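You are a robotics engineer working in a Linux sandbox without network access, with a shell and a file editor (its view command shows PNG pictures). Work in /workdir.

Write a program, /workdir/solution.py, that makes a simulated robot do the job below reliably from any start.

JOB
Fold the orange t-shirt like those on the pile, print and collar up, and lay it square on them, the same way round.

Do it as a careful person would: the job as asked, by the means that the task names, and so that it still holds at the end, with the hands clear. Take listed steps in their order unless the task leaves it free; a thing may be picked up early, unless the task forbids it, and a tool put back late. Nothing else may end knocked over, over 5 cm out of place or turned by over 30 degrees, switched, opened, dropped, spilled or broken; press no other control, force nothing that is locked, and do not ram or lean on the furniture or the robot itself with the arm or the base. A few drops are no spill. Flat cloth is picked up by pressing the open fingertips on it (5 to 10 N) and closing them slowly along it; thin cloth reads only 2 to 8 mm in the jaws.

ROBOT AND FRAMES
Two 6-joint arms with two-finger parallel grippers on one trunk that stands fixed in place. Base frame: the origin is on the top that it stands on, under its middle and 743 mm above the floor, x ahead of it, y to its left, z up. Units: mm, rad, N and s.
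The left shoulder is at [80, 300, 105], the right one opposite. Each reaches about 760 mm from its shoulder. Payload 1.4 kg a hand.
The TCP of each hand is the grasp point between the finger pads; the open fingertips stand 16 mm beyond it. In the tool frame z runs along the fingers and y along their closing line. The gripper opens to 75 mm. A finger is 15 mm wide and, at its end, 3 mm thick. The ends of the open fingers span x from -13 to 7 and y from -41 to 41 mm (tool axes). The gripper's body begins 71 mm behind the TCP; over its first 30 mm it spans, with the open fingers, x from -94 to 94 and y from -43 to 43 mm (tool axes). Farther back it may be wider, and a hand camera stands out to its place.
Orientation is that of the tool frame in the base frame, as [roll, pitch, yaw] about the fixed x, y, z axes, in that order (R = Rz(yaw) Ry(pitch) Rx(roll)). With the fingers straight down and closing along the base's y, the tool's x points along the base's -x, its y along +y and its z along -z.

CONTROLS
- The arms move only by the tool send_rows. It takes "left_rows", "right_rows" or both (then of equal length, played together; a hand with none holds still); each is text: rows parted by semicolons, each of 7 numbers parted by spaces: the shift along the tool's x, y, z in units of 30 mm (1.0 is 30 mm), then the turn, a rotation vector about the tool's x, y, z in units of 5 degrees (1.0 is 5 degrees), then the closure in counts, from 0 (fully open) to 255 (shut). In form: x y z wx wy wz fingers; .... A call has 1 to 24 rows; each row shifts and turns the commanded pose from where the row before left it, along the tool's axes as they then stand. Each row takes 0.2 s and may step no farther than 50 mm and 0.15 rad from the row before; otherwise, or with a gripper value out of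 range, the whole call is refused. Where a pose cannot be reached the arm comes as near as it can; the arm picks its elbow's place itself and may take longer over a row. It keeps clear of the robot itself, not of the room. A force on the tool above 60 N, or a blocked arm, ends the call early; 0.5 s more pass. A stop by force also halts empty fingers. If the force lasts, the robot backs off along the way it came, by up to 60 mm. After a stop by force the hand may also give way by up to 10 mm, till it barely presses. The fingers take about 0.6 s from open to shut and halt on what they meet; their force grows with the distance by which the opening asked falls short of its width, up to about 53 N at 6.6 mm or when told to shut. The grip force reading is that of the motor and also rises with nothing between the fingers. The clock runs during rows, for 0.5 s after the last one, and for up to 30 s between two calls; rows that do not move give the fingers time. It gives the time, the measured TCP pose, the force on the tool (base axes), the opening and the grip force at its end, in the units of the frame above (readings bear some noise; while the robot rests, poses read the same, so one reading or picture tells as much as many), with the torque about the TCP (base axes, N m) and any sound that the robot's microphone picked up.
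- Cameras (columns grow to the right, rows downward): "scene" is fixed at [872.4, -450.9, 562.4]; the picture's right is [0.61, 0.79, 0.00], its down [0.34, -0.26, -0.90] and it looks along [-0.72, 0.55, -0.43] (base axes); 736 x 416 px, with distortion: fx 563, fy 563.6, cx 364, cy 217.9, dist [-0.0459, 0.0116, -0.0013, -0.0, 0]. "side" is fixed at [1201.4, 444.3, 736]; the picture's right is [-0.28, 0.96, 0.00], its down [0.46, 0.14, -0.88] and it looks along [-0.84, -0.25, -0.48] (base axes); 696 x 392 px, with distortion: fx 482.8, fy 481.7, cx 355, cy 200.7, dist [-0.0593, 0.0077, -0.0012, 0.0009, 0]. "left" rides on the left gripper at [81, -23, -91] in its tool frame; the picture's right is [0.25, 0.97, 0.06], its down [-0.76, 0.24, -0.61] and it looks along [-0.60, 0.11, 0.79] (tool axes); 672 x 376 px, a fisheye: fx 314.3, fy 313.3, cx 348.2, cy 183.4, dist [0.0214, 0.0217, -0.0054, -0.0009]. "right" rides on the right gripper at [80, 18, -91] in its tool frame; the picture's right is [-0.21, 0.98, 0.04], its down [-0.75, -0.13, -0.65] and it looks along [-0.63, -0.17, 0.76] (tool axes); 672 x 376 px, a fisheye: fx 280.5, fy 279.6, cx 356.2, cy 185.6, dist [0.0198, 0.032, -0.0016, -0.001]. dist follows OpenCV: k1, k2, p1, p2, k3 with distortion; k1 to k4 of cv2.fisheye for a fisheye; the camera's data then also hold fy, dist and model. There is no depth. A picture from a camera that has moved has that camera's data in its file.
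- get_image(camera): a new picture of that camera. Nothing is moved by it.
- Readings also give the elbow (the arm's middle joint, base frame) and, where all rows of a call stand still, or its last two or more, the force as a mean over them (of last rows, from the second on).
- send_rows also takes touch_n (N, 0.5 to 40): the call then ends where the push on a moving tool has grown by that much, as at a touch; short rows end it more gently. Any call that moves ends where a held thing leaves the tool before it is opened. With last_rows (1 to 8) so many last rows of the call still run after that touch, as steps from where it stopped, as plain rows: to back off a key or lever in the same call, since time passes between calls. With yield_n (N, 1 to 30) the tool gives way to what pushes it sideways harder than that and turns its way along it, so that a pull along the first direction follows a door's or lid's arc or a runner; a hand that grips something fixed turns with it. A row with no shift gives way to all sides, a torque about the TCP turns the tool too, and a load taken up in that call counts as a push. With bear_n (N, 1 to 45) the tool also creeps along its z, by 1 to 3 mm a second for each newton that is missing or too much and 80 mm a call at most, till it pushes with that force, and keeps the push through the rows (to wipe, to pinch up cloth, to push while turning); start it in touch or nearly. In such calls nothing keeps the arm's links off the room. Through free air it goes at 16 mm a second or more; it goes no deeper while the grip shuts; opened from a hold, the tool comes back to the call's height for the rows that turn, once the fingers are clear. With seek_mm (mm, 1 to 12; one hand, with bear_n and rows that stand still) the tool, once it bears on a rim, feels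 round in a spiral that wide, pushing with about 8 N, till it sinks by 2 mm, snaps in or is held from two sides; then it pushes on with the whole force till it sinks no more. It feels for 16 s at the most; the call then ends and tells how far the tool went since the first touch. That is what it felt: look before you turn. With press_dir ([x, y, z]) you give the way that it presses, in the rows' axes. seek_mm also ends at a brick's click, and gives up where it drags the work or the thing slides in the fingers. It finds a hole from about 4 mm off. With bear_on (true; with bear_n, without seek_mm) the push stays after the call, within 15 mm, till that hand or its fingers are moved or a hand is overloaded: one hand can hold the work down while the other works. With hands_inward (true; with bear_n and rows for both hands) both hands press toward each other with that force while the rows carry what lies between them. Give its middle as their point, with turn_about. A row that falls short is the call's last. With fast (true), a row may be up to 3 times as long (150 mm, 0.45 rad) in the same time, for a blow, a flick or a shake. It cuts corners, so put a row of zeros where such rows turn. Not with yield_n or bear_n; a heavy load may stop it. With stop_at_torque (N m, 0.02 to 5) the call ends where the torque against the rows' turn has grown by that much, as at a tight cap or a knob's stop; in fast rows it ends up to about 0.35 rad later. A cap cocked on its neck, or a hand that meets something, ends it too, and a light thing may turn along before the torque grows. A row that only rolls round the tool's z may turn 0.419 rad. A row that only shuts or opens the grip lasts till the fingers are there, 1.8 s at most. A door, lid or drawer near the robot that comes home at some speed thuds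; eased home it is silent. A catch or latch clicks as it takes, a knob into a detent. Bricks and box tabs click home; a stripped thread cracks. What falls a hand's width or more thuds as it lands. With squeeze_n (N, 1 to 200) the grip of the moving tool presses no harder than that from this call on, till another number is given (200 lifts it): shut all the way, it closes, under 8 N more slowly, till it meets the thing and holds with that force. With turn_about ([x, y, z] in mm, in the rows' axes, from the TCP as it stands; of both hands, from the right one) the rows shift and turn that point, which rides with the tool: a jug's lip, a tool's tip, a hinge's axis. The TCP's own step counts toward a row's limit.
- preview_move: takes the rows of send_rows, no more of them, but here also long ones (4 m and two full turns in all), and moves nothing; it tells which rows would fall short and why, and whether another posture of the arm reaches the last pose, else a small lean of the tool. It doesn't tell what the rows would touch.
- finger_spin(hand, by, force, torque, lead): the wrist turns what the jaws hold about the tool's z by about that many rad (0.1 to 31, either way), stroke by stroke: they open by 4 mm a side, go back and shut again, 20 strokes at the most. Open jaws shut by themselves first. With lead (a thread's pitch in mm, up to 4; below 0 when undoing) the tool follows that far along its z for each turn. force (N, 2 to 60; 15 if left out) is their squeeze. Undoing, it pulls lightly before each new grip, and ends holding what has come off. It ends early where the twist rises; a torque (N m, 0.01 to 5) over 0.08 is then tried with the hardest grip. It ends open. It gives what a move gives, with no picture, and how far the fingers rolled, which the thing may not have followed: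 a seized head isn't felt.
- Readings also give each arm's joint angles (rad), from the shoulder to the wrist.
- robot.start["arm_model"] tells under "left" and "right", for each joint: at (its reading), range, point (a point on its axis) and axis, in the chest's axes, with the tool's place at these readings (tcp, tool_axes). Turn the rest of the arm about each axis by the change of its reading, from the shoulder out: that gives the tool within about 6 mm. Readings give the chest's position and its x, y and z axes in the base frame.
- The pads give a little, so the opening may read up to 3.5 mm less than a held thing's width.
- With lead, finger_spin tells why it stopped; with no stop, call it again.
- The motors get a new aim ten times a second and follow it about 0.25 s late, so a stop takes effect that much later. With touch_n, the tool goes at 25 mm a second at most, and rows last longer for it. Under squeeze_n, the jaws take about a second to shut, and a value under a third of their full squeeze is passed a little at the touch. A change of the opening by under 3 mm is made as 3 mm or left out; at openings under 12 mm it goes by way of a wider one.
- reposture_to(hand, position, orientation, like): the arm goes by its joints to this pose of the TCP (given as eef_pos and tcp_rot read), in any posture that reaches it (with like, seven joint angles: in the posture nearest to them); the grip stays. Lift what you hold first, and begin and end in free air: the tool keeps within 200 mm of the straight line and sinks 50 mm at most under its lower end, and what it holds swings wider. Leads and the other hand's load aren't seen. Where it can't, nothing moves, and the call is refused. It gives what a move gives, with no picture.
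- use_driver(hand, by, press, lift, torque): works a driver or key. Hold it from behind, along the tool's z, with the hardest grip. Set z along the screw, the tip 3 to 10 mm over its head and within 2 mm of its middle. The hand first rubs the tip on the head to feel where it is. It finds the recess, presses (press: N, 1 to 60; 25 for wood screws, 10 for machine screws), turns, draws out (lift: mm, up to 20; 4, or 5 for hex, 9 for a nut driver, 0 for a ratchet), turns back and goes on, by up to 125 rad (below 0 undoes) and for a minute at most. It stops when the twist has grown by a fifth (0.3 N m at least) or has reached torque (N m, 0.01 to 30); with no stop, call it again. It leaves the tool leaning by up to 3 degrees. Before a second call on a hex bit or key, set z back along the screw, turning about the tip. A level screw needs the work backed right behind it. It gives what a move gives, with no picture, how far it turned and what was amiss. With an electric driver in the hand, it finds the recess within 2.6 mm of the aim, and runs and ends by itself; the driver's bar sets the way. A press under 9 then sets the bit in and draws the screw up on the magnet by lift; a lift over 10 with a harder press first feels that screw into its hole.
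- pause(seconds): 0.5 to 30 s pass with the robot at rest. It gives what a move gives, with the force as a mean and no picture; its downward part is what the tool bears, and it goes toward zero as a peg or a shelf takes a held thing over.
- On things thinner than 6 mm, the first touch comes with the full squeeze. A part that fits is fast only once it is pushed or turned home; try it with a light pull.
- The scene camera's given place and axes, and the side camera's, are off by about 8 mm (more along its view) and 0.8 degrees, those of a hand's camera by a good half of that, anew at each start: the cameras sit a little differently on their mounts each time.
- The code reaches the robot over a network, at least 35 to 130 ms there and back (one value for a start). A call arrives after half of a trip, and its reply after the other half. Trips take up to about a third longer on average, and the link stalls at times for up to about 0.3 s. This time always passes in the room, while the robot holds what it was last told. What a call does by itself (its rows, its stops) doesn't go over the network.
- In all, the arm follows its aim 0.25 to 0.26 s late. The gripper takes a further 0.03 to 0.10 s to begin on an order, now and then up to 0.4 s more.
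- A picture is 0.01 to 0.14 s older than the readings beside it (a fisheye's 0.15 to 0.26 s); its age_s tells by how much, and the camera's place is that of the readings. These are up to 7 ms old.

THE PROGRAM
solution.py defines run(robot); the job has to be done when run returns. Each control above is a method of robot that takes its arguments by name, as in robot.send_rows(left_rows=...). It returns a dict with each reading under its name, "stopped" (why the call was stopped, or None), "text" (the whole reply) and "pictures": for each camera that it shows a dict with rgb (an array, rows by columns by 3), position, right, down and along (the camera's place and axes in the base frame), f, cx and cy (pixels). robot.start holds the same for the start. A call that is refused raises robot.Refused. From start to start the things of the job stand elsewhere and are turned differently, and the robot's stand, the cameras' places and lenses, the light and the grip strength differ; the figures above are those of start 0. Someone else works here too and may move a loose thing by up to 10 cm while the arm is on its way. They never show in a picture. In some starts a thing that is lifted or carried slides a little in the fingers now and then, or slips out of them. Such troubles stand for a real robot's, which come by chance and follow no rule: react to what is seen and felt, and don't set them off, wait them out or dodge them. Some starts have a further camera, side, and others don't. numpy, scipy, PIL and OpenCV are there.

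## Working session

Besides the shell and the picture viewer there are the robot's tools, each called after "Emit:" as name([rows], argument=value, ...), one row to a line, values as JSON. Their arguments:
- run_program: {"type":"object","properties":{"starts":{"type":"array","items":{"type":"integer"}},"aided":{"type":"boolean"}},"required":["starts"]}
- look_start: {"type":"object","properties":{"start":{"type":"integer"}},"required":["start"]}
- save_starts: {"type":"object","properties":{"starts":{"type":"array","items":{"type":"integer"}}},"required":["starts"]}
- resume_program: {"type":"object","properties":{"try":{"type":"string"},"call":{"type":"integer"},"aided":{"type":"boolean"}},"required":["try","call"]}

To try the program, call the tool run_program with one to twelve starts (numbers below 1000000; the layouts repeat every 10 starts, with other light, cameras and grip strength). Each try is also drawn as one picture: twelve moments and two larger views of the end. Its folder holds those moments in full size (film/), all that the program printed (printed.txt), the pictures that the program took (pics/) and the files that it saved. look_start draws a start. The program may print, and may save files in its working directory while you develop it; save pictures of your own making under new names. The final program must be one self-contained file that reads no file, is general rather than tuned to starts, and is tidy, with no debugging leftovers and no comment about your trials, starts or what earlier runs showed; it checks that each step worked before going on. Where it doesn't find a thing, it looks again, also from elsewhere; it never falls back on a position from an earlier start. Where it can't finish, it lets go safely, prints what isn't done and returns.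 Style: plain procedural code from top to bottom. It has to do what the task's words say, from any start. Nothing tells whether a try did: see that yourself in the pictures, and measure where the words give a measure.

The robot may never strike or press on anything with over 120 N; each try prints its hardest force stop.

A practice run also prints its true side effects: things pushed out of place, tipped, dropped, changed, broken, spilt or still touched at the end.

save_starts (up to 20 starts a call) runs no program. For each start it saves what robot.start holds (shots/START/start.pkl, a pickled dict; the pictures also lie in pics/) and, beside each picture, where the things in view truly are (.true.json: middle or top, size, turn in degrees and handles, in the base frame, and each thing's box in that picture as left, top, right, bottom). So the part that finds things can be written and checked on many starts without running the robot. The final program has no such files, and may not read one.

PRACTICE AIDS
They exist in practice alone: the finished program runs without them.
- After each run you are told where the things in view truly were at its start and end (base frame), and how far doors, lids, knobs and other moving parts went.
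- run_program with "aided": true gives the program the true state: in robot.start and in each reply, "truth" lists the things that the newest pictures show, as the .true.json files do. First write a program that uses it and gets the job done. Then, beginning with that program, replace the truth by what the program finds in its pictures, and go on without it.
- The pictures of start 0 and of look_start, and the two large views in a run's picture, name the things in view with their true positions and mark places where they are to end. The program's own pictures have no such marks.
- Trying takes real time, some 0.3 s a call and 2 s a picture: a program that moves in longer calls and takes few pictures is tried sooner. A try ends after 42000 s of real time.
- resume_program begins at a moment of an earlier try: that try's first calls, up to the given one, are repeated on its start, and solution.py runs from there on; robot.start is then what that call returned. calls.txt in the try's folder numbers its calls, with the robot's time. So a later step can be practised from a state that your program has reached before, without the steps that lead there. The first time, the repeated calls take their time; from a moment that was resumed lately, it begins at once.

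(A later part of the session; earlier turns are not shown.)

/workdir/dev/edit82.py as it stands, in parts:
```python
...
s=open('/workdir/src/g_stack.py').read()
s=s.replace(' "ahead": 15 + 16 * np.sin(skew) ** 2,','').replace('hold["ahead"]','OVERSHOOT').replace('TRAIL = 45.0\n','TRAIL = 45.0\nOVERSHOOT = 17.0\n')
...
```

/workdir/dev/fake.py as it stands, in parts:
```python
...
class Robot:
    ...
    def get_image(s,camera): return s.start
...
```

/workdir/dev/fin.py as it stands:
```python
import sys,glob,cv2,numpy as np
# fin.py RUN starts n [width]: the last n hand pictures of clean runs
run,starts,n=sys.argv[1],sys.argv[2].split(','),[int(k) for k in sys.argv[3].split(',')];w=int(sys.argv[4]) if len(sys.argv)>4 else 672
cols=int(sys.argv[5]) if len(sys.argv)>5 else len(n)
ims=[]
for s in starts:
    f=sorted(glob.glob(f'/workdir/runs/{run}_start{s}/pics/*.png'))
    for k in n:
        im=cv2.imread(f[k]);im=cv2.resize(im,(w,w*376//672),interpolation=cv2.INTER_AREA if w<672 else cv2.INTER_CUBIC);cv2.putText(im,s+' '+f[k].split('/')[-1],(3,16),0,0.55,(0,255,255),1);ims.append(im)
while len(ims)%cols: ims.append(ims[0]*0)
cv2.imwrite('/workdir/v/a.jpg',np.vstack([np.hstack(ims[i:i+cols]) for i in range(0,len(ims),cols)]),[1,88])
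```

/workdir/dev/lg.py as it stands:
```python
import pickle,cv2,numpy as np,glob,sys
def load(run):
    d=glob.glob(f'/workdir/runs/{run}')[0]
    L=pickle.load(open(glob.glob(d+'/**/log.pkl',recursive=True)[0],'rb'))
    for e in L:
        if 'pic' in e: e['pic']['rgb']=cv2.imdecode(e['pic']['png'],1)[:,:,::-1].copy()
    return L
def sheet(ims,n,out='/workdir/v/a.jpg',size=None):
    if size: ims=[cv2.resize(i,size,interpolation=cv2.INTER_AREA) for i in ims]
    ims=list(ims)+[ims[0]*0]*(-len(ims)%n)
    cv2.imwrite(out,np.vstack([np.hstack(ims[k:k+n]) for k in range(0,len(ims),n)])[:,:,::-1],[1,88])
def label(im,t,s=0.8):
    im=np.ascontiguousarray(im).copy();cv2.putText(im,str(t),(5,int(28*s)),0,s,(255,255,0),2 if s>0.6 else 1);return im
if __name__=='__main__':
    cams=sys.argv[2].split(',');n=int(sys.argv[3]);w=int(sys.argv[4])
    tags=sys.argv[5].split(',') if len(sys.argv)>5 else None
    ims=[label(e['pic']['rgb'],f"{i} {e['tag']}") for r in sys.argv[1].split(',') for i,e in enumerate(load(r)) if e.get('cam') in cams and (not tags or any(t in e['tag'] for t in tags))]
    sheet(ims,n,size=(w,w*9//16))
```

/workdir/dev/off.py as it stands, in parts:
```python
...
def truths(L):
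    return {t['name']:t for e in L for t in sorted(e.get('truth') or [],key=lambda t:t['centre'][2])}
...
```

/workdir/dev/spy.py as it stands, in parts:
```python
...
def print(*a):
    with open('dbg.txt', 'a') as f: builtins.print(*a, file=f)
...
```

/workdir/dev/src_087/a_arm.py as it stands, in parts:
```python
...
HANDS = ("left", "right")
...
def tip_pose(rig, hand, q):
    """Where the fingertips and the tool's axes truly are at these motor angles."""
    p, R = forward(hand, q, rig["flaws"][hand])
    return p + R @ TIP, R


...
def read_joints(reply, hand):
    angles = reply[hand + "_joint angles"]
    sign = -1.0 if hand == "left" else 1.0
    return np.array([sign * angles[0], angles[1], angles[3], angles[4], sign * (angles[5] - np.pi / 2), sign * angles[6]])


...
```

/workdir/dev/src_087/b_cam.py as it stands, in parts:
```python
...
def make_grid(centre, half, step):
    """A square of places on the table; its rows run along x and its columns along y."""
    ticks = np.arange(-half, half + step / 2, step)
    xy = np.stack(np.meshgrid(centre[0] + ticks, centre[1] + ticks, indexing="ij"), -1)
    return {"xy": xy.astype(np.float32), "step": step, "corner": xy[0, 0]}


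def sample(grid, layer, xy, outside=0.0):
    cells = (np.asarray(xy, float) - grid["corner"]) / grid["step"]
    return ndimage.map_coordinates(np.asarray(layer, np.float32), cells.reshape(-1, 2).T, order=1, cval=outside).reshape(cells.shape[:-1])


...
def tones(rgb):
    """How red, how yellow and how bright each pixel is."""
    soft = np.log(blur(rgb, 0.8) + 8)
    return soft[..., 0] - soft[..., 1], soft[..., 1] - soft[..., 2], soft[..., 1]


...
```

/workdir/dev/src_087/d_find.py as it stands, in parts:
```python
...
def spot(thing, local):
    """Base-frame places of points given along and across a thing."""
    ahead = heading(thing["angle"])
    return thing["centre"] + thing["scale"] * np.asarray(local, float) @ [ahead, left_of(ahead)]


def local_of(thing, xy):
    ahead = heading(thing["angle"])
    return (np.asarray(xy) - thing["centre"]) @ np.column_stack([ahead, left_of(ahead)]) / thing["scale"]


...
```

```bash
cd /workdir/dev && cat spy.py | cut -c1-260; cat t35.py | cut -c1-240; cat > t60.py <<'E'
from off import *
# stages of the offset along the packet
for run in sys.argv[1:]:
  for d in sorted(glob.glob(f'/workdir/runs/{run}_*'),key=lambda s:s[-1]):
    L=pickle.load(open(d+'/log.pkl','rb'));i=[k for k,e in enumerate(L) if 'state' in e and e['tag']=='scoop']
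    if not i: continue
    txt=open(d+'/dbg.txt').read();h=eval('{%s}'%re.findall(r"hold \{(.*)\}",txt)[-1],{'np':np,'array':np.array})
    e=L[i[-1]];rig=e['state'];P=rig['pile'];pk=e['more']['packet'];T=truths(L[:i[-1]]);p=T['folded club t-shirt'];o=T['orange club t-shirt'];o2=truths(L)['orange club t-shirt']
    cam=[x['cam'] for x in L[:i[-1]] if 'pic' in x and x['cam'] in HANDS][-1]
    sc=[x for x in L[i[-1]:] if 'pic' in x and x['tag']=='scooped'];ab=[x for x in L[i[-1]:] if 'pic' in x and x['tag']=='above']
    if not ab: continue
    os_=truths(sc)['orange club t-shirt'];oa=truths(ab)['orange club t-shirt']
    tip=lambda x:tip_pose(rig,h['hand'],read_joints(x['reply'],h['hand']))[0]
    f=lambda x:' '.join('%4d'%round(v) for v in np.ravel(x))
    ts,ta=tip(sc[0]),tip(ab[0]);U=lambda th,p:local_of(th,np.array(p[:2]))[0]
    print(d[-3:],cam[0],h['hand'][0],'%.1f %.1f'%(h['skew'],h['steep']),'len',f(pk['size'][0]),'| mean, neck, hem seen',f([U(pk,o['centre']),U(pk,o['neck'])]),'| pushed',f([U(pk,os_['centre'])-U(pk,o['centre']),U(pk,os_['neck'])-U(pk,o['neck'])]),
      '| tip miss',f(U(pk,ts)-h['at'][0]),'| neck-tip',f([U(pk,os_['neck'])-U(pk,ts),np.linalg.norm(os_['neck']-ts),np.linalg.norm(oa['neck']-ta)]),'| laid seen',f([U(P,o2['centre']),U(P,o2['neck'])]),'gain',f([U(P,o2['centre'])-U(pk,os_['centre'])]),'| pile',f(U(P,p['centre'])),'| u',f(U(P,o2['centre'])-U(P,p['centre'])))
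E
python t60.py 081 087
```

```text
import time, pickle, builtins
T0 = time.time()
LOG = []
TAG = ['']
TRUTH = {}
def print(*a):
    with open('dbg.txt', 'a') as f: builtins.print(*a, file=f)
np.set_printoptions(precision=2, suppress=True, linewidth=200)
class Spy:
    def __init__(s, robot):
        s.r = robot; s.start = robot.start; s.Refused = robot.Refused; s.last = robot.start; s.n = 0
        s.note(s.start)
        for c, p in s.start.get('pictures', {}).items(): s.keep(c, p, s.start)
    def note(s, r):
        for t in sorted(r.get('truth') or [], key=lambda t: t['centre'][2]): TRUTH[t['name']] = t
    def keep(s, c, p, r):
        p = dict(p); p['png'] = cv2.imencode('.jpg', np.asarray(p.pop('rgb'))[:, :, ::-1], [1, 97, cv2.IMWRITE_JPEG_SAMPLING_FACTOR, cv2.IMWRITE_JPEG_SAMPLING_FACTOR_444])[1]
        e = dict(tag=TAG[0], cam=c, pic=p, truth=r.get('truth'), call=s.n, reply={k: v for k, v in s.last.items() if k not in ('pictures', 'text', 'truth')})
        LOG.append(e)
    def __getattr__(s, name):
        def call(**k):
            r = getattr(s.r, name)(**k); s.n += 1; s.note(r)
            if name == 'get_image': s.keep(k['camera'], r['pictures'][k['camera']], r)
            elif name != 'preview_move':
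                s.last = r
                notes = [l for l in r['text'].split('\n') if not l.startswith(('left_', 'right_', 'chest', 'clock')) and 'allow a turn' not in l and 'stops so far' not in l]
                if (notes and name == 'send_rows') or r['stopped']: print('NOTE', s.n, name, r['stopped'], notes)
            return r
        return call
def dump(rig=None):
    if rig: LOG.append(dict(tag='rig', rig={k: v for k, v in rig.items() if k in ('flaws', 'mount', 'orange', 'table', 'fixed')}))
    pickle.dump(LOG, open('log.pkl', 'wb'))
def snap(rig, tag, cams=('scene', 'side')):
    old = TAG[0]; TAG[0] = tag
    for c in cams:
        try: rig['robot'].get_image(camera=c)
        except Exception as e: print('no pic', c)
    TAG[0] = old
def say(rig, tag, hands=HANDS):
    r = rig['reply']; TAG[0] = tag
    print('== %s call %d clock %.1f real %.0f' % (tag, rig['robot'].n, r['clock'], time.time() - T0))
    for h in hands:
        q = read_joints(r, h); tip = tip_pose(rig, h, q)[0]
        print('   ', h, tip.round(1), 'off', (tip - tip_pose(rig, h, rig['joints'][h])[0]).round(1), 'q', q, 'F', r[h + '_ft_force'], 'w', r[h + '_gripper_width'])
def variant(robot):
    return KEYS.get(tuple(np.round(robot.start['pictures']['scene']['position']).astype(int).tolist()), -1)
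job, new_rig = run, make_rig
def run(robot):
    global make_rig
    rig = new_rig(Spy(robot)); make_rig = lambda r: rig
    try: main(rig)
    except Exception:
        import traceback; print(traceback.format_exc()); builtins.print(traceback.format_exc()[-150:])
    dump(rig)
def keep_map(chart, tag, lines=()):
    LOG.append(dict(tag=tag, map=dict(corner=chart['grid']['corner'], step=chart['grid']['step'], cloth=np.packbits(chart['cloth']), height=chart['height'].astype('u1'),
        rgb=cv2.imencode('.jpg', chart['rgb'].astype('u1'), [1, 92])[1]), lines=[np.array(l) for l in lines], things=dict(TRUTH)))
def checkpoint(rig, tag, **more):
    import copy
    st = {k: copy.deepcopy(v) for k, v in rig.items() if k not in ('robot', 'reply')}
    LOG.append(dict(tag=tag, call=rig['robot'].n, state=st, more=more)); print('CHECKPOINT', tag, rig['robot'].n)
def restore(rig):
    import zlib, base64
    cks = pickle.loads(zlib.decompress(base64.b85decode(CKS)))
    ck = min(cks, key=lambda c: abs(c['clock'] - rig['reply']['clock']))
    rig.update(ck['state']); rig.setdefault('failed', []); TRUTH.update(ck['truth']); print('restored', ck['tag'], ck['call'], P)
    return ck['more']
def pop_variant():
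    import fcntl
    with open('/workdir/dev/queue.txt', 'r+') as f:
        fcntl.flock(f, fcntl.LOCK_EX); lines = f.read().split('\n'); f.seek(0); f.truncate(); f.write('\n'.join(lines[1:]))
    P.update(eval('dict(%s)' % lines[0])); print('variant', P)
from off import *
def ck(run,tag):
    e=[e for e in load(run) if 'state' in e and e['tag']==tag][-1];e['state'].setdefault('slack',22);return e['state'],e['more']
if __name__=='__main__':
  for s in (20,31,22,23,34,25,26,37,38,29):
    rig,m=ck(f'048_start{s}','strip');sh=m['shirt'];out=[s]
    for K['dip'],b in ((0.15,36),(0.05,42),(0,42),(-0.08,42)):
        t=time.time();c,g=best_place(rig,sh,lambda p:half_grips(rig,p,b,2));out+=['| %.1f'%c,pose_of(g).round(1),'%.0fs'%(time.time()-t)]
    print(*out)
t70 l l 0.5 0.1 len  199 | mean, neck, hem seen   -5   82 | pushed  383  311 | tip miss    0 | neck-tip  361  458   49 | laid seen  -69  -44 gain -448 | pile    0 | u  -70
t80 l l 0.6 0.3 len  192 | mean, neck, hem seen   -5   90 | pushed   75   30 | tip miss    0 | neck-tip   85  376   45 | laid seen    3   97 gain  -68 | pile    2 | u    0
t71 r l 0.0 0.3 len  193 | mean, neck, hem seen   -5   88 | pushed  718  618 | tip miss   -1 | neck-tip  687  721   47 | laid seen   -8   78 gain -720 | pile    0 | u   -8
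t72 r l 0.1 0.3 len  189 | mean, neck, hem seen   -8   88 | pushed  178  107 | tip miss   -2 | neck-tip  176  513   31 | laid seen   -7   79 gain -177 | pile    5 | u  -11
t73 r l 0.1 0.3 len  198 | mean, neck, hem seen   -5   93 | pushed  403  315 | tip miss   -1 | neck-tip  388  599   29 | laid seen    3   92 gain -395 | pile   10 | u   -8
t74 l r 0.8 0.3 len  193 | mean, neck, hem seen  -16   79 | pushed -104 -185 | tip miss   -1 | neck-tip -148  589   36 | laid seen   -3   93 gain  118 | pile   -5 | u    2
t75 r l -0.1 0.3 len  197 | mean, neck, hem seen   -5   89 | pushed  597  502 | tip miss    1 | neck-tip  567  631   30 | laid seen  -19   67 gain -612 | pile   -3 | u  -17
t76 l r 0.7 0.3 len  193 | mean, neck, hem seen   -6   89 | pushed -232 -359 | tip miss    0 | neck-tip -309  732   51 | laid seen    2  105 gain  240 | pile    7 | u   -4
t86 l r 0.7 0.3 len  189 | mean, neck, hem seen   -7   87 | pushed -271 -385 | tip miss    0 | neck-tip -337  732   40 | laid seen   -4   97 gain  274 | pile    7 | u  -10
t77 l r 0.8 0.3 len  191 | mean, neck, hem seen   -7   88 | pushed  -61 -175 | tip miss    0 | neck-tip -129  598   44 | laid seen    2  102 gain   70 | pile   -4 | u    5
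t78 l l 0.0 0.3 len  196 | mean, neck, hem seen   -6   89 | pushed  506  395 | tip miss   -1 | neck-tip  463  559   29 | laid seen  -13   70 gain -513 | pile   -3 | u  -10
t79 r l 0.2 0.3 len  193 | mean, neck, hem seen   -5   90 | pushed  880  766 | tip miss   -2 | neck-tip  835  874   37 | laid seen  -15   77 gain -890 | pile   -2 | u  -13
t90 r l 0.7 0.3 len  189 | mean, neck, hem seen    1   93 | pushed  325  254 | tip miss    0 | neck-tip  310  405   44 | laid seen    2   96 gain -324 | pile    6 | u   -4
t91 r l 0.0 0.3 len  192 | mean, neck, hem seen   -6   82 | pushed  773  671 | tip miss    0 | neck-tip  735  774   66 | laid seen   -2   91 gain -769 | pile    3 | u   -6
t92 r l 0.1 0.3 len  192 | mean, neck, hem seen  -10   84 | pushed  215  157 | tip miss   -2 | neck-tip  223  517   43 | laid seen  -11   80 gain -216 | pile    3 | u  -14
t83 l l 0.1 0.3 len  193 | mean, neck, hem seen   -7   82 | pushed  200  135 | tip miss   -1 | neck-tip  197  487   49 | laid seen   13  101 gain -181 | pile   15 | u   -2
t93 l l 0.1 0.3 len  192 | mean, neck, hem seen   -2   90 | pushed   66    3 | tip miss   -2 | neck-tip   74  414   40 | laid seen    5   96 gain  -59 | pile   10 | u   -5
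t94 l r 0.7 0.1 len  190 | mean, neck, hem seen  -10   85 | pushed   72  -43 | tip miss    0 | neck-tip    3  614   41 | laid seen  -16   83 gain  -78 | pile    2 | u  -19
t95 l l 0.0 0.5 len  192 | mean, neck, hem seen   -7   84 | pushed  163  100 | tip miss   -1 | neck-tip  166  451   48 | laid seen  -10   77 gain -166 | pile   -3 | u   -6
t96 l r 0.7 0.5 len  189 | mean, neck, hem seen   -6   87 | pushed -225 -346 | tip miss   -1 | neck-tip -296  729   46 | laid seen    3   96 gain  234 | pile    4 | u   -1
t97 l r 0.7 0.7 len  192 | mean, neck, hem seen   -8   89 | pushed   61  -54 | tip miss    0 | neck-tip   -2  572   46 | laid seen   -8   85 gain  -61 | pile    0 | u   -8
t87 l r 0.8 0.5 len  189 | mean, neck, hem seen   -9   85 | pushed -102 -208 | tip miss    0 | neck-tip -165  597   40 | laid seen   -7   87 gain  104 | pile   -1 | u   -7
t98 l l 0.1 0.3 len  194 | mean, neck, hem seen  -11   81 | pushed   96   31 | tip miss    0 | neck-tip   91  434   32 | laid seen   -8   72 gain  -94 | pile   -6 | u   -2
t99 r l 0.2 0.3 len  193 | mean, neck, hem seen   -7   87 | pushed  855  744 | tip miss   -2 | neck-tip  811  845   47 | laid seen  -15   81 gain -863 | pile   -2 | u  -13
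```

```bash
cd /workdir/dev && sed -i "s/os_=truths(sc)/os_=truths([x for x in sc if x['call']<=sc[0]['call']+2 and x['reply']['clock']==sc[0]['reply']['clock']])/" t60.py && python t60.py 081 087
```

```text
t70 l l 0.5 0.1 len  199 | mean, neck, hem seen   -5   82 | pushed   -2   -8 | tip miss    0 | neck-tip   42   48   49 | laid seen  -69  -44 gain  -62 | pile    0 | u  -70
t80 l l 0.6 0.3 len  192 | mean, neck, hem seen   -5   90 | pushed   -4   -8 | tip miss    0 | neck-tip   47   49   45 | laid seen    3   97 gain   11 | pile    2 | u    0
t71 r l 0.0 0.3 len  193 | mean, neck, hem seen   -5   88 | pushed   -8  -22 | tip miss   -1 | neck-tip   47   48   47 | laid seen   -8   78 gain    5 | pile    0 | u   -8
t72 r l 0.1 0.3 len  189 | mean, neck, hem seen   -8   88 | pushed   -8  -41 | tip miss   -2 | neck-tip   28   29   31 | laid seen   -7   79 gain   10 | pile    5 | u  -11
t73 r l 0.1 0.3 len  198 | mean, neck, hem seen   -5   93 | pushed   -8  -38 | tip miss   -1 | neck-tip   35   40   29 | laid seen    3   92 gain   16 | pile   10 | u   -8
t74 l r 0.8 0.3 len  193 | mean, neck, hem seen  -16   79 | pushed   -4   -8 | tip miss   -1 | neck-tip   29   35   36 | laid seen   -3   93 gain   17 | pile   -5 | u    2
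t75 r l -0.1 0.3 len  197 | mean, neck, hem seen   -5   89 | pushed  -12  -37 | tip miss    1 | neck-tip   29   30   30 | laid seen  -19   67 gain   -3 | pile   -3 | u  -17
t76 l r 0.7 0.3 len  193 | mean, neck, hem seen   -6   89 | pushed   -3   -2 | tip miss    0 | neck-tip   48   49   51 | laid seen    2  105 gain   11 | pile    7 | u   -4
t86 l r 0.7 0.3 len  189 | mean, neck, hem seen   -7   87 | pushed   -5   -7 | tip miss    0 | neck-tip   41   41   40 | laid seen   -4   97 gain    8 | pile    7 | u  -10
t77 l r 0.8 0.3 len  191 | mean, neck, hem seen   -7   88 | pushed   -3   -3 | tip miss    0 | neck-tip   43   45   44 | laid seen    2  102 gain   12 | pile   -4 | u    5
t78 l l 0.0 0.3 len  196 | mean, neck, hem seen   -6   89 | pushed  -10  -44 | tip miss   -1 | neck-tip   24   28   29 | laid seen  -13   70 gain    3 | pile   -3 | u  -10
t79 r l 0.2 0.3 len  193 | mean, neck, hem seen   -5   90 | pushed  -10  -26 | tip miss   -2 | neck-tip   43   44   37 | laid seen  -15   77 gain    0 | pile   -2 | u  -13
t90 r l 0.7 0.3 len  189 | mean, neck, hem seen    1   93 | pushed   -8  -11 | tip miss    0 | neck-tip   45   51   44 | laid seen    2   96 gain    9 | pile    6 | u   -4
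t91 r l 0.0 0.3 len  192 | mean, neck, hem seen   -6   82 | pushed   -5   -6 | tip miss    0 | neck-tip   58   61   66 | laid seen   -2   91 gain    9 | pile    3 | u   -6
t92 r l 0.1 0.3 len  192 | mean, neck, hem seen  -10   84 | pushed  -12  -26 | tip miss   -2 | neck-tip   41   42   43 | laid seen  -11   80 gain   11 | pile    3 | u  -14
t83 l l 0.1 0.3 len  193 | mean, neck, hem seen   -7   82 | pushed   -3   -5 | tip miss   -1 | neck-tip   56   62   49 | laid seen   13  101 gain   22 | pile   15 | u   -2
t93 l l 0.1 0.3 len  192 | mean, neck, hem seen   -2   90 | pushed   -8  -20 | tip miss   -2 | neck-tip   51   54   40 | laid seen    5   96 gain   14 | pile   10 | u   -5
t94 l r 0.7 0.1 len  190 | mean, neck, hem seen  -10   85 | pushed   -2   -4 | tip miss    0 | neck-tip   42   44   41 | laid seen  -16   83 gain   -4 | pile    2 | u  -19
t95 l l 0.0 0.5 len  192 | mean, neck, hem seen   -7   84 | pushed   -9  -25 | tip miss   -1 | neck-tip   41   44   48 | laid seen  -10   77 gain    7 | pile   -3 | u   -6
t96 l r 0.7 0.5 len  189 | mean, neck, hem seen   -6   87 | pushed   -3   -4 | tip miss   -1 | neck-tip   46   47   46 | laid seen    3   96 gain   12 | pile    4 | u   -1
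t97 l r 0.7 0.7 len  192 | mean, neck, hem seen   -8   89 | pushed    1   -3 | tip miss    0 | neck-tip   49   51   46 | laid seen   -8   85 gain   -1 | pile    0 | u   -8
t87 l r 0.8 0.5 len  189 | mean, neck, hem seen   -9   85 | pushed   -3   -5 | tip miss    0 | neck-tip   37   40   40 | laid seen   -7   87 gain    5 | pile   -1 | u   -7
t98 l l 0.1 0.3 len  194 | mean, neck, hem seen  -11   81 | pushed   -6  -30 | tip miss    0 | neck-tip   30   33   32 | laid seen   -8   72 gain    8 | pile   -6 | u   -2
t99 r l 0.2 0.3 len  193 | mean, neck, hem seen   -7   87 | pushed   -8  -10 | tip miss   -2 | neck-tip   56   57   47 | laid seen  -15   81 gain    0 | pile   -2 | u  -13
```

```bash
cd /workdir/dev && python fin.py 088 209 -14,-13,-12,-11,-8,-7,-6,-5,-10 640 3
```

```text
(no output)
```

View /workdir/v/a.jpg

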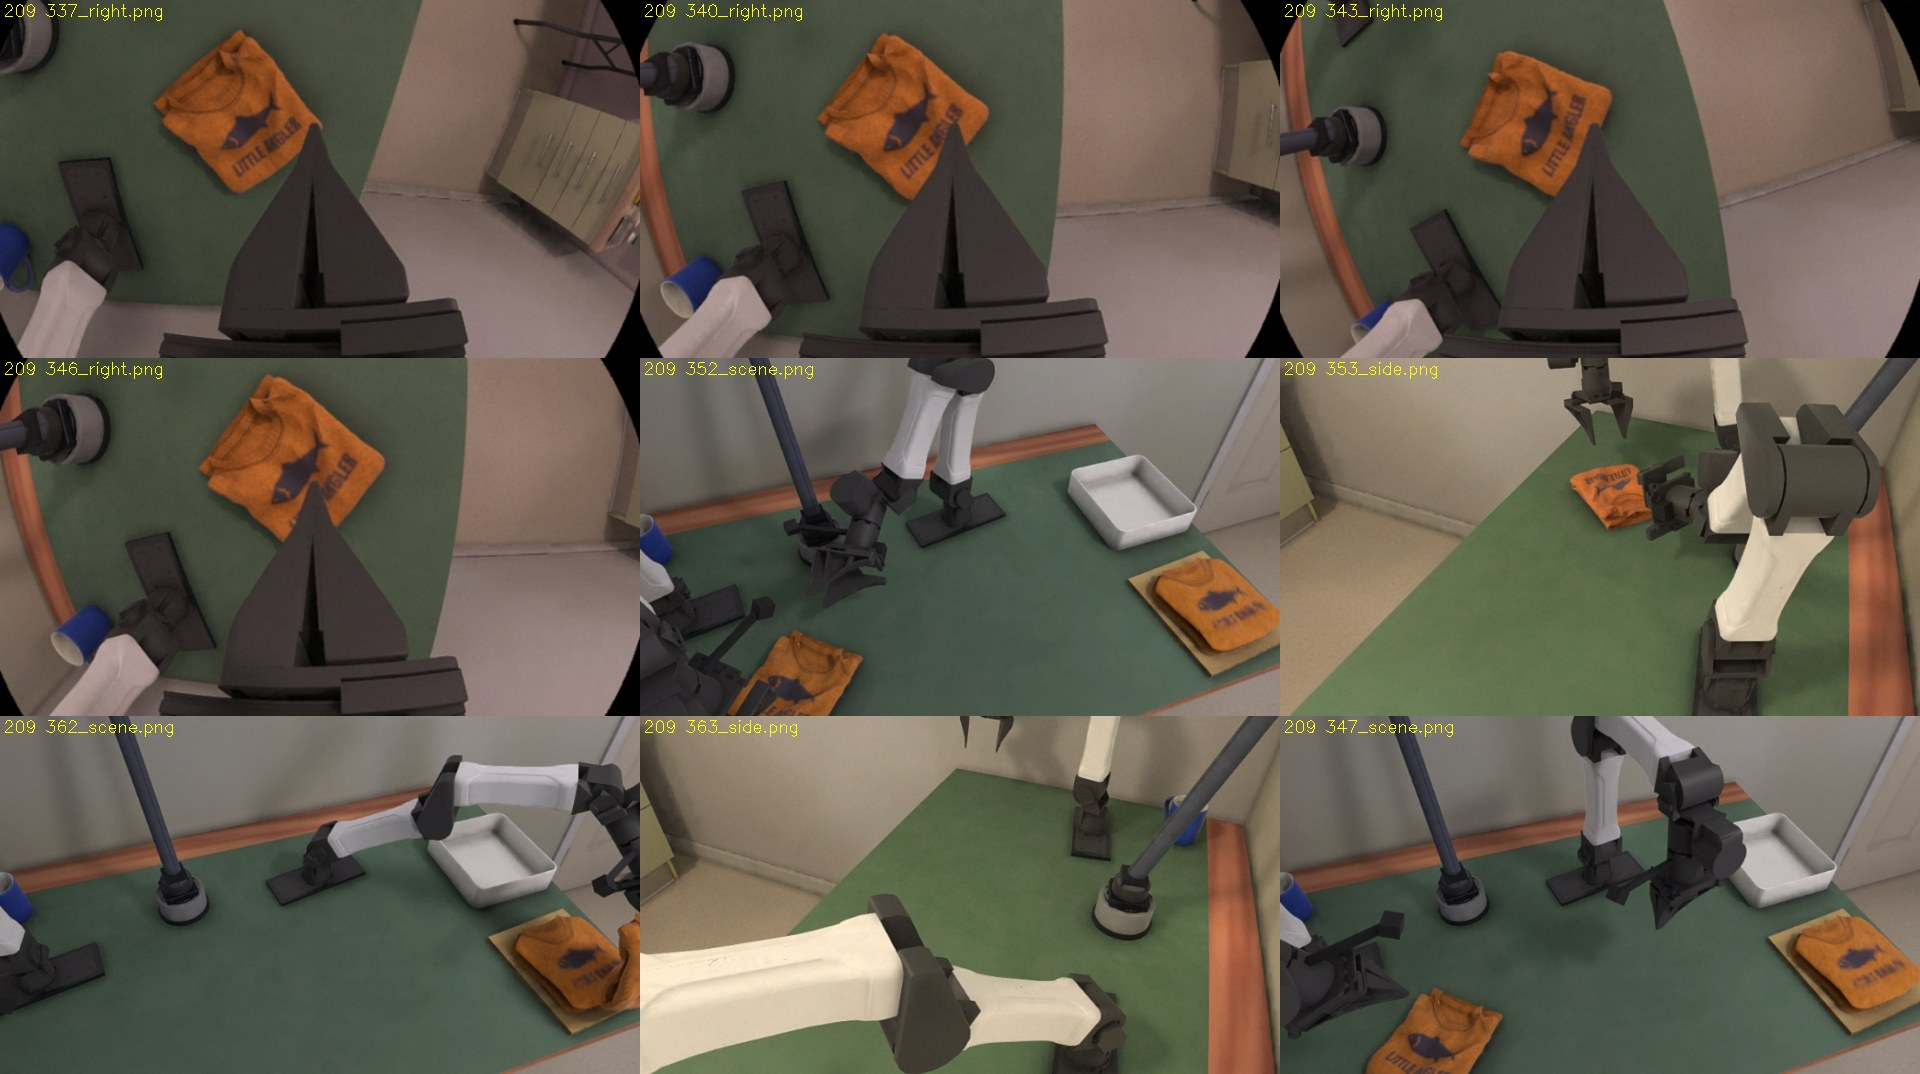

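```bash
cd /workdir && cat > dev/probe2.py <<'E'
def run(robot):
    r = robot.start
    print({k: v for k, v in r.items() if k.endswith(('eef_pos', 'tcp_rot', 'width', 'ft_force'))})
    seen = {}
    for c in ('scene', 'left', 'right'):
        for t in robot.get_image(camera=c).get('truth') or []:
            if 't-shirt' in t['name']: seen[t['name'], t['centre'][2] > 25] = t
    for t in seen.values(): print({k: v for k, v in t.items() if k != 'box'})
E
cp dev/probe2.py solution.py; grep -A3 -E "== (scooped|above|laid)" runs/087_start99/dbg.txt | cut -c1-200; python - <<'E'
import pickle
L=pickle.load(open('/workdir/runs/087_start99/log.pkl','rb'))
for e in L:
    if 'pic' in e and e['tag'] in('scooped','above') and e['cam']=='left':
        print(e['tag'],{k:v for k,v in e['reply'].items() if k.startswith('left') and k.endswith(('eef_pos','tcp_rot','width'))},[t for t in e['truth'] if 'orange' in t['name']])
E
```

```text
== scooped call 307 clock 433.7 real 1644
    left [ 362.7 -181.7   21.3] off [-0.2 -1.7  3.4] q [-0.71  0.9   1.53 -0.29  0.96 -1.06] F [0.3, -0.8, -1.2] w 8.1
    scooped [([345.0, -213.0, 9.0], 36.0)]
== above call 319 clock 443.8 real 1826
    left [612.5 608.3 215.6] off [ 0.7 -1.  -2.8] q [ 0.69  0.93  0.47  0.83  0.46 -1.13] F [-1.7, -1.4, -2.1] w 7.8
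== laid call 321 clock 450.2 real 1925
    left [401.8 617.5 149.6] off [ 0.2  0.4 -2.6] q [ 1.06  0.3   1.68  0.47  0.71 -0.82] F [-0.7, -1.3, -1.6] w 60.3
== laid seen call 333 clock 461.6 real 1938
    (522,614) 171 scale 1.0 size [207.01 165.28] top 81.08 print 5139.0
The shirt is folded and lies on the pile.
scooped {'left_eef_pos': [363.6, -168.6, 27.2], 'left_tcp_rot': [-1.889, 0.014, 2.957], 'left_gripper_width': 8.1} [{'name': 'orange club t-shirt', 'centre': [345.0, -213.0, 9.0], 'corners': [[441.0, -154.0, 24.0], [309.0, -104.0, 9.0], [246.0, -260.0, 5.0], [379.0, -310.0, 15.0]], 'top_z': 36.0, 'own_corners': [[368.0, -139.0, 31.0], [379.0, -146.0, 29.0], [310.0, -185.0, 5.0], [362.0, -182.0, 13.0]], 'lies_open': 0.23, 'neck': [378.0, -127.0, 30.0]}]
above {'left_eef_pos': [602.0, 607.2, 223.1], 'left_tcp_rot': [-2.157, 0.091, -1.496], 'left_gripper_width': 7.8} [{'name': 'orange club t-shirt', 'centre': [628.0, 602.0, 168.0], 'corners': [[657.0, 527.0, 117.0], [682.0, 658.0, 107.0], [577.0, 677.0, 231.0], [553.0, 545.0, 209.0]], 'top_z': 240.0, 'own_corners': [[582.0, 599.0, 233.0], [586.0, 615.0, 232.0], [625.0, 560.0, 185.0], [620.0, 609.0, 205.0]], 'lies_open': 0.14, 'neck': [570.0, 609.0, 235.0]}]
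```

Emit:
resume_program(try="088_start209", call=329, aided=true)

```text
start 209: the program ran to its end; ended at 465 s after 3 calls; force stops 0; side effects: club tee is still touched; picture: runs/089_start209/film.png
truly, at the start (base frame, mm): orange club t-shirt middle [322.0, 261.0, -6.0], its own corners (two of the hem, then the upper outer ends) [[565.0, 330.0, -7.0], [459.0, 48.0, -7.0], [166.0, 125.0, -8.0], [304.0, 510.0, -7.0]], the middle of its top edge [153.0, 321.0, -7.0], 100% lying open; folded club t-shirt middle [519.0, 613.0, 32.0]; folded club t-shirt middle [516.0, 610.0, 12.0]; shirt board middle [516.0, 611.0, -3.0], turned 85.0 degrees; shirt basket middle [219.0, 672.0, 23.0], turned 81.0 degrees
truly, at the end (base frame, mm): orange club t-shirt middle [625.0, 608.0, 150.0], its own corners (two of the hem, then the upper outer ends) [[586.0, 612.0, 223.0], [588.0, 623.0, 221.0], [619.0, 586.0, 187.0], [632.0, 648.0, 175.0]], the middle of its top edge [586.0, 617.0, 226.0], 12% lying open; folded club t-shirt middle [519.0, 613.0, 32.0]; folded club t-shirt middle [516.0, 610.0, 12.0]; shirt board middle [516.0, 611.0, -3.0], turned 85.0 degrees; shirt basket middle [219.0, 672.0, 23.0], turned 81.0 degrees
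{'left_eef_pos': [599.9, 612.4, 218.5], 'left_tcp_rot': [-2.171, 0.071, -1.468], 'left_ft_force': [1.1, 0.1, -0.3], 'left_gripper_width': 6.9, 'right_eef_pos': [339.9, -344.8, 168.0], 'right_tcp_rot': [3.016, 0.059, 1.77], 'right_ft_force': [0.0, 0.0, 0.7], 'right_gripper_width': 70.0}
{'name': 'orange club t-shirt', 'centre': [626.0, 609.0, 150.0], 'corners': [[638.0, 526.0, 103.0], [670.0, 671.0, 81.0], [585.0, 689.0, 199.0], [570.0, 552.0, 203.0]], 'top_z': 229.0, 'own_corners': [[586.0, 612.0, 223.0], [588.0, 623.0, 221.0], [619.0, 586.0, 187.0], [633.0, 648.0, 175.0]], 'lies_open': 0.12, 'neck': [586.0, 617.0, 226.0]}
{'name': 'folded club t-shirt', 'centre': [519.0, 613.0, 32.0], 'corners': [[613.0, 540.0, 31.0], [623.0, 670.0, 28.0], [452.0, 705.0, 40.0], [439.0, 539.0, 39.0]], 'top_z': 42.0}
{'name': 'folded club t-shirt', 'centre': [516.0, 610.0, 12.0], 'corners': [[608.0, 536.0, 13.0], [621.0, 664.0, 10.0], [451.0, 703.0, 21.0], [412.0, 565.0, 18.0]], 'top_z': 22.0}
```

Emit:
resume_program(try="088_start209", call=326, aided=true)

```text
start 209: the program ran to its end; ended at 456 s after 3 calls; force stops 0; side effects: club tee is still touched; picture: runs/090_start209/film.png
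truly, at the start (base frame, mm): orange club t-shirt middle [322.0, 261.0, -6.0], its own corners (two of the hem, then the upper outer ends) [[565.0, 330.0, -7.0], [459.0, 48.0, -7.0], [166.0, 125.0, -8.0], [304.0, 510.0, -7.0]], the middle of its top edge [153.0, 321.0, -7.0], 100% lying open; folded club t-shirt middle [519.0, 613.0, 32.0]; folded club t-shirt middle [516.0, 610.0, 12.0]; shirt board middle [516.0, 611.0, -3.0], turned 85.0 degrees; shirt basket middle [219.0, 672.0, 23.0], turned 81.0 degrees
truly, at the end (base frame, mm): orange club t-shirt middle [308.0, -146.0, 18.0], its own corners (two of the hem, then the upper outer ends) [[259.0, -92.0, 61.0], [268.0, -86.0, 60.0], [271.0, -140.0, 31.0], [323.0, -106.0, 24.0]], the middle of its top edge [262.0, -88.0, 64.0], 22% lying open
{'left_eef_pos': [270.2, -111.9, 62.1], 'left_tcp_rot': [-2.033, 0.005, -2.257], 'left_ft_force': [0.4, -1.1, -2.0], 'left_gripper_width': 7.3, 'right_eef_pos': [339.8, -344.9, 168.1], 'right_tcp_rot': [3.016, 0.059, 1.77], 'right_ft_force': [0.1, 0.0, 0.8], 'right_gripper_width': 70.0}
{'name': 'orange club t-shirt', 'centre': [308.0, -146.0, 18.0], 'corners': [[412.0, -157.0, 11.0], [316.0, -39.0, 41.0], [207.0, -128.0, 43.0], [290.0, -257.0, -4.0]], 'top_z': 74.0, 'own_corners': [[259.0, -92.0, 61.0], [268.0, -86.0, 60.0], [271.0, -140.0, 31.0], [324.0, -106.0, 24.0]], 'lies_open': 0.22, 'neck': [262.0, -88.0, 64.0]}
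```

Emit:
resume_program(try="088_start209", call=321, aided=true)

```text
start 209: the program ran to its end; ended at 443 s after 3 calls; force stops 0; side effects: none; picture: runs/091_start209/film.png
truly, at the start (base frame, mm): orange club t-shirt middle [322.0, 261.0, -6.0], its own corners (two of the hem, then the upper outer ends) [[565.0, 330.0, -7.0], [459.0, 48.0, -7.0], [166.0, 125.0, -8.0], [304.0, 510.0, -7.0]], the middle of its top edge [153.0, 321.0, -7.0], 100% lying open; folded club t-shirt middle [519.0, 613.0, 32.0]; folded club t-shirt middle [516.0, 610.0, 12.0]; shirt board middle [516.0, 611.0, -3.0], turned 85.0 degrees; shirt basket middle [219.0, 672.0, 23.0], turned 81.0 degrees
truly, at the end (base frame, mm): orange club t-shirt middle [303.0, -141.0, 4.0], its own corners (two of the hem, then the upper outer ends) [[236.0, -81.0, 1.0], [251.0, -70.0, 8.0], [263.0, -134.0, -1.0], [319.0, -101.0, 4.0]], the middle of its top edge [245.0, -79.0, 6.0], 25% lying open
{'left_eef_pos': [201.5, -54.2, 110.3], 'left_tcp_rot': [-1.882, -0.037, -2.259], 'left_ft_force': [0.2, -0.5, 0.0], 'left_gripper_width': 74.2, 'right_eef_pos': [335.1, -186.4, 119.0], 'right_tcp_rot': [-3.124, -0.198, 2.224], 'right_ft_force': [-0.8, 0.0, 0.5], 'right_gripper_width': 70.0}
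{'name': 'orange club t-shirt', 'centre': [303.0, -141.0, 4.0], 'corners': [[412.0, -149.0, 11.0], [297.0, -22.0, -6.0], [183.0, -113.0, 2.0], [296.0, -258.0, -3.0]], 'top_z': 28.0, 'own_corners': [[236.0, -81.0, 1.0], [251.0, -70.0, 8.0], [263.0, -134.0, -1.0], [319.0, -101.0, 4.0]], 'lies_open': 0.25, 'neck': [245.0, -79.0, 6.0]}
```

```bash
cd /workdir/dev && python seq.py 087_start99,087_start94,087_start93 scooped:left,scooped:right,above:left,above:right 480 4; cat seq.py | cut -c1-200
```

```text
import sys
from off import *
# seq.py RUN_startN,... tag:cam,... width : one row per run
w=int(sys.argv[3]);cols=[c.split(':') for c in sys.argv[2].split(',')];ims=[]
for r in sys.argv[1].split(','):
    if '_' not in r: r=glob.glob(f'/workdir/runs/{r}_*')[0].split('/')[-1]
    got={};last=None
    for e in load(r):
        for t in e.get('truth') or []:
            if t['name'].startswith('orange'): last=np.array(t['centre'],float)
        if 'pic' in e: got.setdefault((e['tag'],'hand' if e['cam'] in HANDS else e['cam']),(e,last))
    for k in cols:
        if tuple(k) not in got: ims.append(np.zeros((int(w*.8),w,3),'u1'));continue
        e,c=got[tuple(k)];p=e['pic'];im=p['rgb'];v={'lens':p,'place':np.array(p['position'],float),'axes':np.column_stack([p['right'],p['down'],p['along']])}
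        u,vv=project(v,c[None]);rr=min(140*p['f']/np.linalg.norm(c-v['place']),260);s=w/2/rr
        ims.append(label(cv2.warpAffine(im,np.array([[s,0,w/2-s*u[0]],[0,s,w*.4-s*vv[0]]]),(w,int(w*.8)),flags=cv2.INTER_CUBIC),r.replace('_start',':')+' '+k[0],.5))
sheet(ims,int(sys.argv[4]) if len(sys.argv)>4 else len(cols))
```

```bash
cd /workdir/dev && cp solution_088.py ../solution.py && cat > own.py <<'E'
from off import *
# own.py RUN starts tags width cols: hand pictures by tag
ims=[];w=int(sys.argv[4])
for s in sys.argv[2].split(','):
    L=load(f'{sys.argv[1]}_start{s}')
    for t in sys.argv[3].split(','):
        t,*k=t.split(':');e=[e for e in L if 'pic' in e and e['tag']==t and e['cam'] in HANDS][int(k[0]) if k else -1]
        ims.append(label(cv2.resize(e['pic']['rgb'],(w,w*376//672),interpolation=cv2.INTER_AREA),s+' '+t,.5))
sheet(ims,int(sys.argv[5]))
E
python own.py 087 99,94,93,90,96,95 scooped,above 480 4
```

```text
(no output)
```

View /workdir/v/a.jpg

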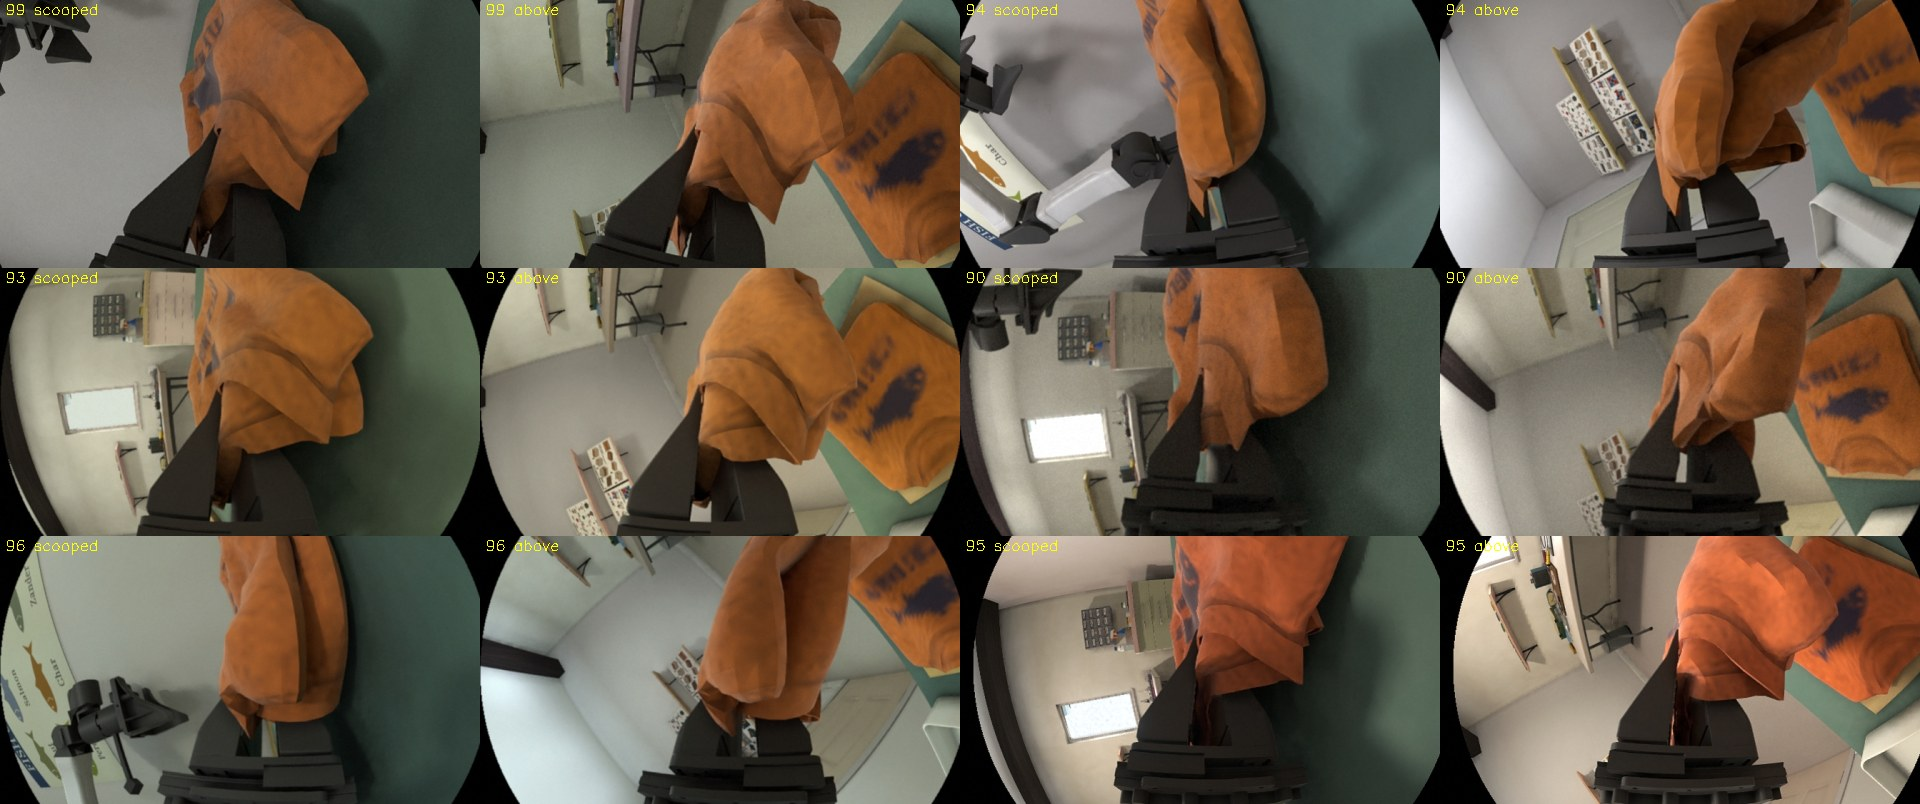

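```bash
cd /workdir/dev && cat lg.py | cut -c1-200 && cat > t61.py <<'E'
from off import *
# print offset between the pile's map and the laid map, against the truth
rows=[]
for run in sys.argv[1:]:
  for d in sorted(glob.glob(f'/workdir/runs/{run}_*'),key=lambda s:s[-1]):
    L=pickle.load(open(d+'/log.pkl','rb'));i=[k for k,e in enumerate(L) if 'state' in e and e['tag']=='scoop']
    maps=[[e['map'] for e in L if 'map' in e and e['tag']==t] for t in ('pile','laid')]
    if not i or not maps[1] or d.endswith('t70'): continue
    P=L[i[-1]]['state']['pile'];T=truths(L);p,o=T['folded club t-shirt'],T['orange club t-shirt']
    def own(m,half):
        rgb=cv2.imdecode(m['rgb'],1);g=make_grid([-22,0],half,1.0)
        return sample(m,sum(tones(rgb)[:2]),spot(P,g['xy'])).astype('f4')
    s=cv2.matchTemplate(own(maps[1][-1],95),own(maps[0][-1],55),cv2.TM_CCOEFF_NORMED);k=np.array(np.unravel_index(s.argmax(),s.shape))-40
    t=local_of(P,o['centre'][:2])-local_of(P,truths(L[:i[-1]])['folded club t-shirt']['centre'][:2]);rows.append(np.r_[k,t])
    print(d[-11:],k,'%.2f'%s.max(),t.round(),(k-t).round())
r=np.array(rows);print(r.mean(0),r.std(0),(r[:,:2]-r[:,2:]).std(0))
E
python t61.py 081 087
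```

```text
import pickle,cv2,numpy as np,glob,sys
def load(run):
    d=glob.glob(f'/workdir/runs/{run}')[0]
    L=pickle.load(open(glob.glob(d+'/**/log.pkl',recursive=True)[0],'rb'))
    for e in L:
        if 'pic' in e: e['pic']['rgb']=cv2.imdecode(e['pic']['png'],1)[:,:,::-1].copy()
    return L
def sheet(ims,n,out='/workdir/v/a.jpg',size=None):
    if size: ims=[cv2.resize(i,size,interpolation=cv2.INTER_AREA) for i in ims]
    ims=list(ims)+[ims[0]*0]*(-len(ims)%n)
    cv2.imwrite(out,np.vstack([np.hstack(ims[k:k+n]) for k in range(0,len(ims),n)])[:,:,::-1],[1,88])
def label(im,t,s=0.8):
    im=np.ascontiguousarray(im).copy();cv2.putText(im,str(t),(5,int(28*s)),0,s,(255,255,0),2 if s>0.6 else 1);return im
if __name__=='__main__':
    cams=sys.argv[2].split(',');n=int(sys.argv[3]);w=int(sys.argv[4])
    tags=sys.argv[5].split(',') if len(sys.argv)>5 else None
    ims=[label(e['pic']['rgb'],f"{i} {e['tag']}") for r in sys.argv[1].split(',') for i,e in enumerate(load(r)) if e.get('cam') in cams and (not tags or any(t in e['tag'] for t in tags))]
    sheet(ims,n,size=(w,w*9//16))
081_start80 [7 7] 0.96 [0. 2.] [7. 5.]
081_start71 [3 4] 0.97 [-8.  4.] [11. -0.]
081_start72 [4 0] 0.96 [-11.   3.] [15. -3.]
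081_start73 [14 17] 0.97 [-8. 12.] [22.  5.]
081_start74 [11  5] 0.94 [2. 3.] [9. 2.]
081_start75 [-4  7] 0.96 [-17.   5.] [13.  2.]
081_start76 [15 -3] 0.92 [-4.  5.] [19. -8.]
081_start86 [ 6 -5] 0.93 [-10.   2.] [16. -7.]
081_start77 [20  1] 0.96 [ 5. -1.] [15.  2.]
081_start78 [ 9 17] 0.94 [-10.   7.] [19. 10.]
081_start79 [0 5] 0.97 [-13.   2.] [13.  3.]
087_start90 [-3 14] 0.92 [-4.  4.] [ 1. 10.]
087_start91 [5 7] 0.97 [-6.  5.] [11.  2.]
087_start92 [-3  3] 0.94 [-14.   3.] [11. -0.]
087_start83 [-1  4] 0.94 [-2.  0.] [1. 4.]
087_start93 [ 6 11] 0.97 [-5.  3.] [11.  8.]
087_start94 [-9 -6] 0.91 [-19.  -3.] [10. -3.]
087_start95 [7 2] 0.97 [-6.  3.] [13. -1.]
087_start96 [ 3 -6] 0.96 [-1. -3.] [ 4. -3.]
087_start97 [-1  0] 0.97 [-8. -3.] [7. 3.]
087_start87 [3 3] 0.97 [-7.  3.] [10.  0.]
087_start98 [8 3] 0.94 [-2. -0.] [10.  3.]
087_start99 [-2  0] 0.96 [-13.  -1.] [11.  1.]
[ 4.26  3.91 -6.95  2.4 ] [6.69 6.29 5.89 3.47] [5.18 4.37]
```

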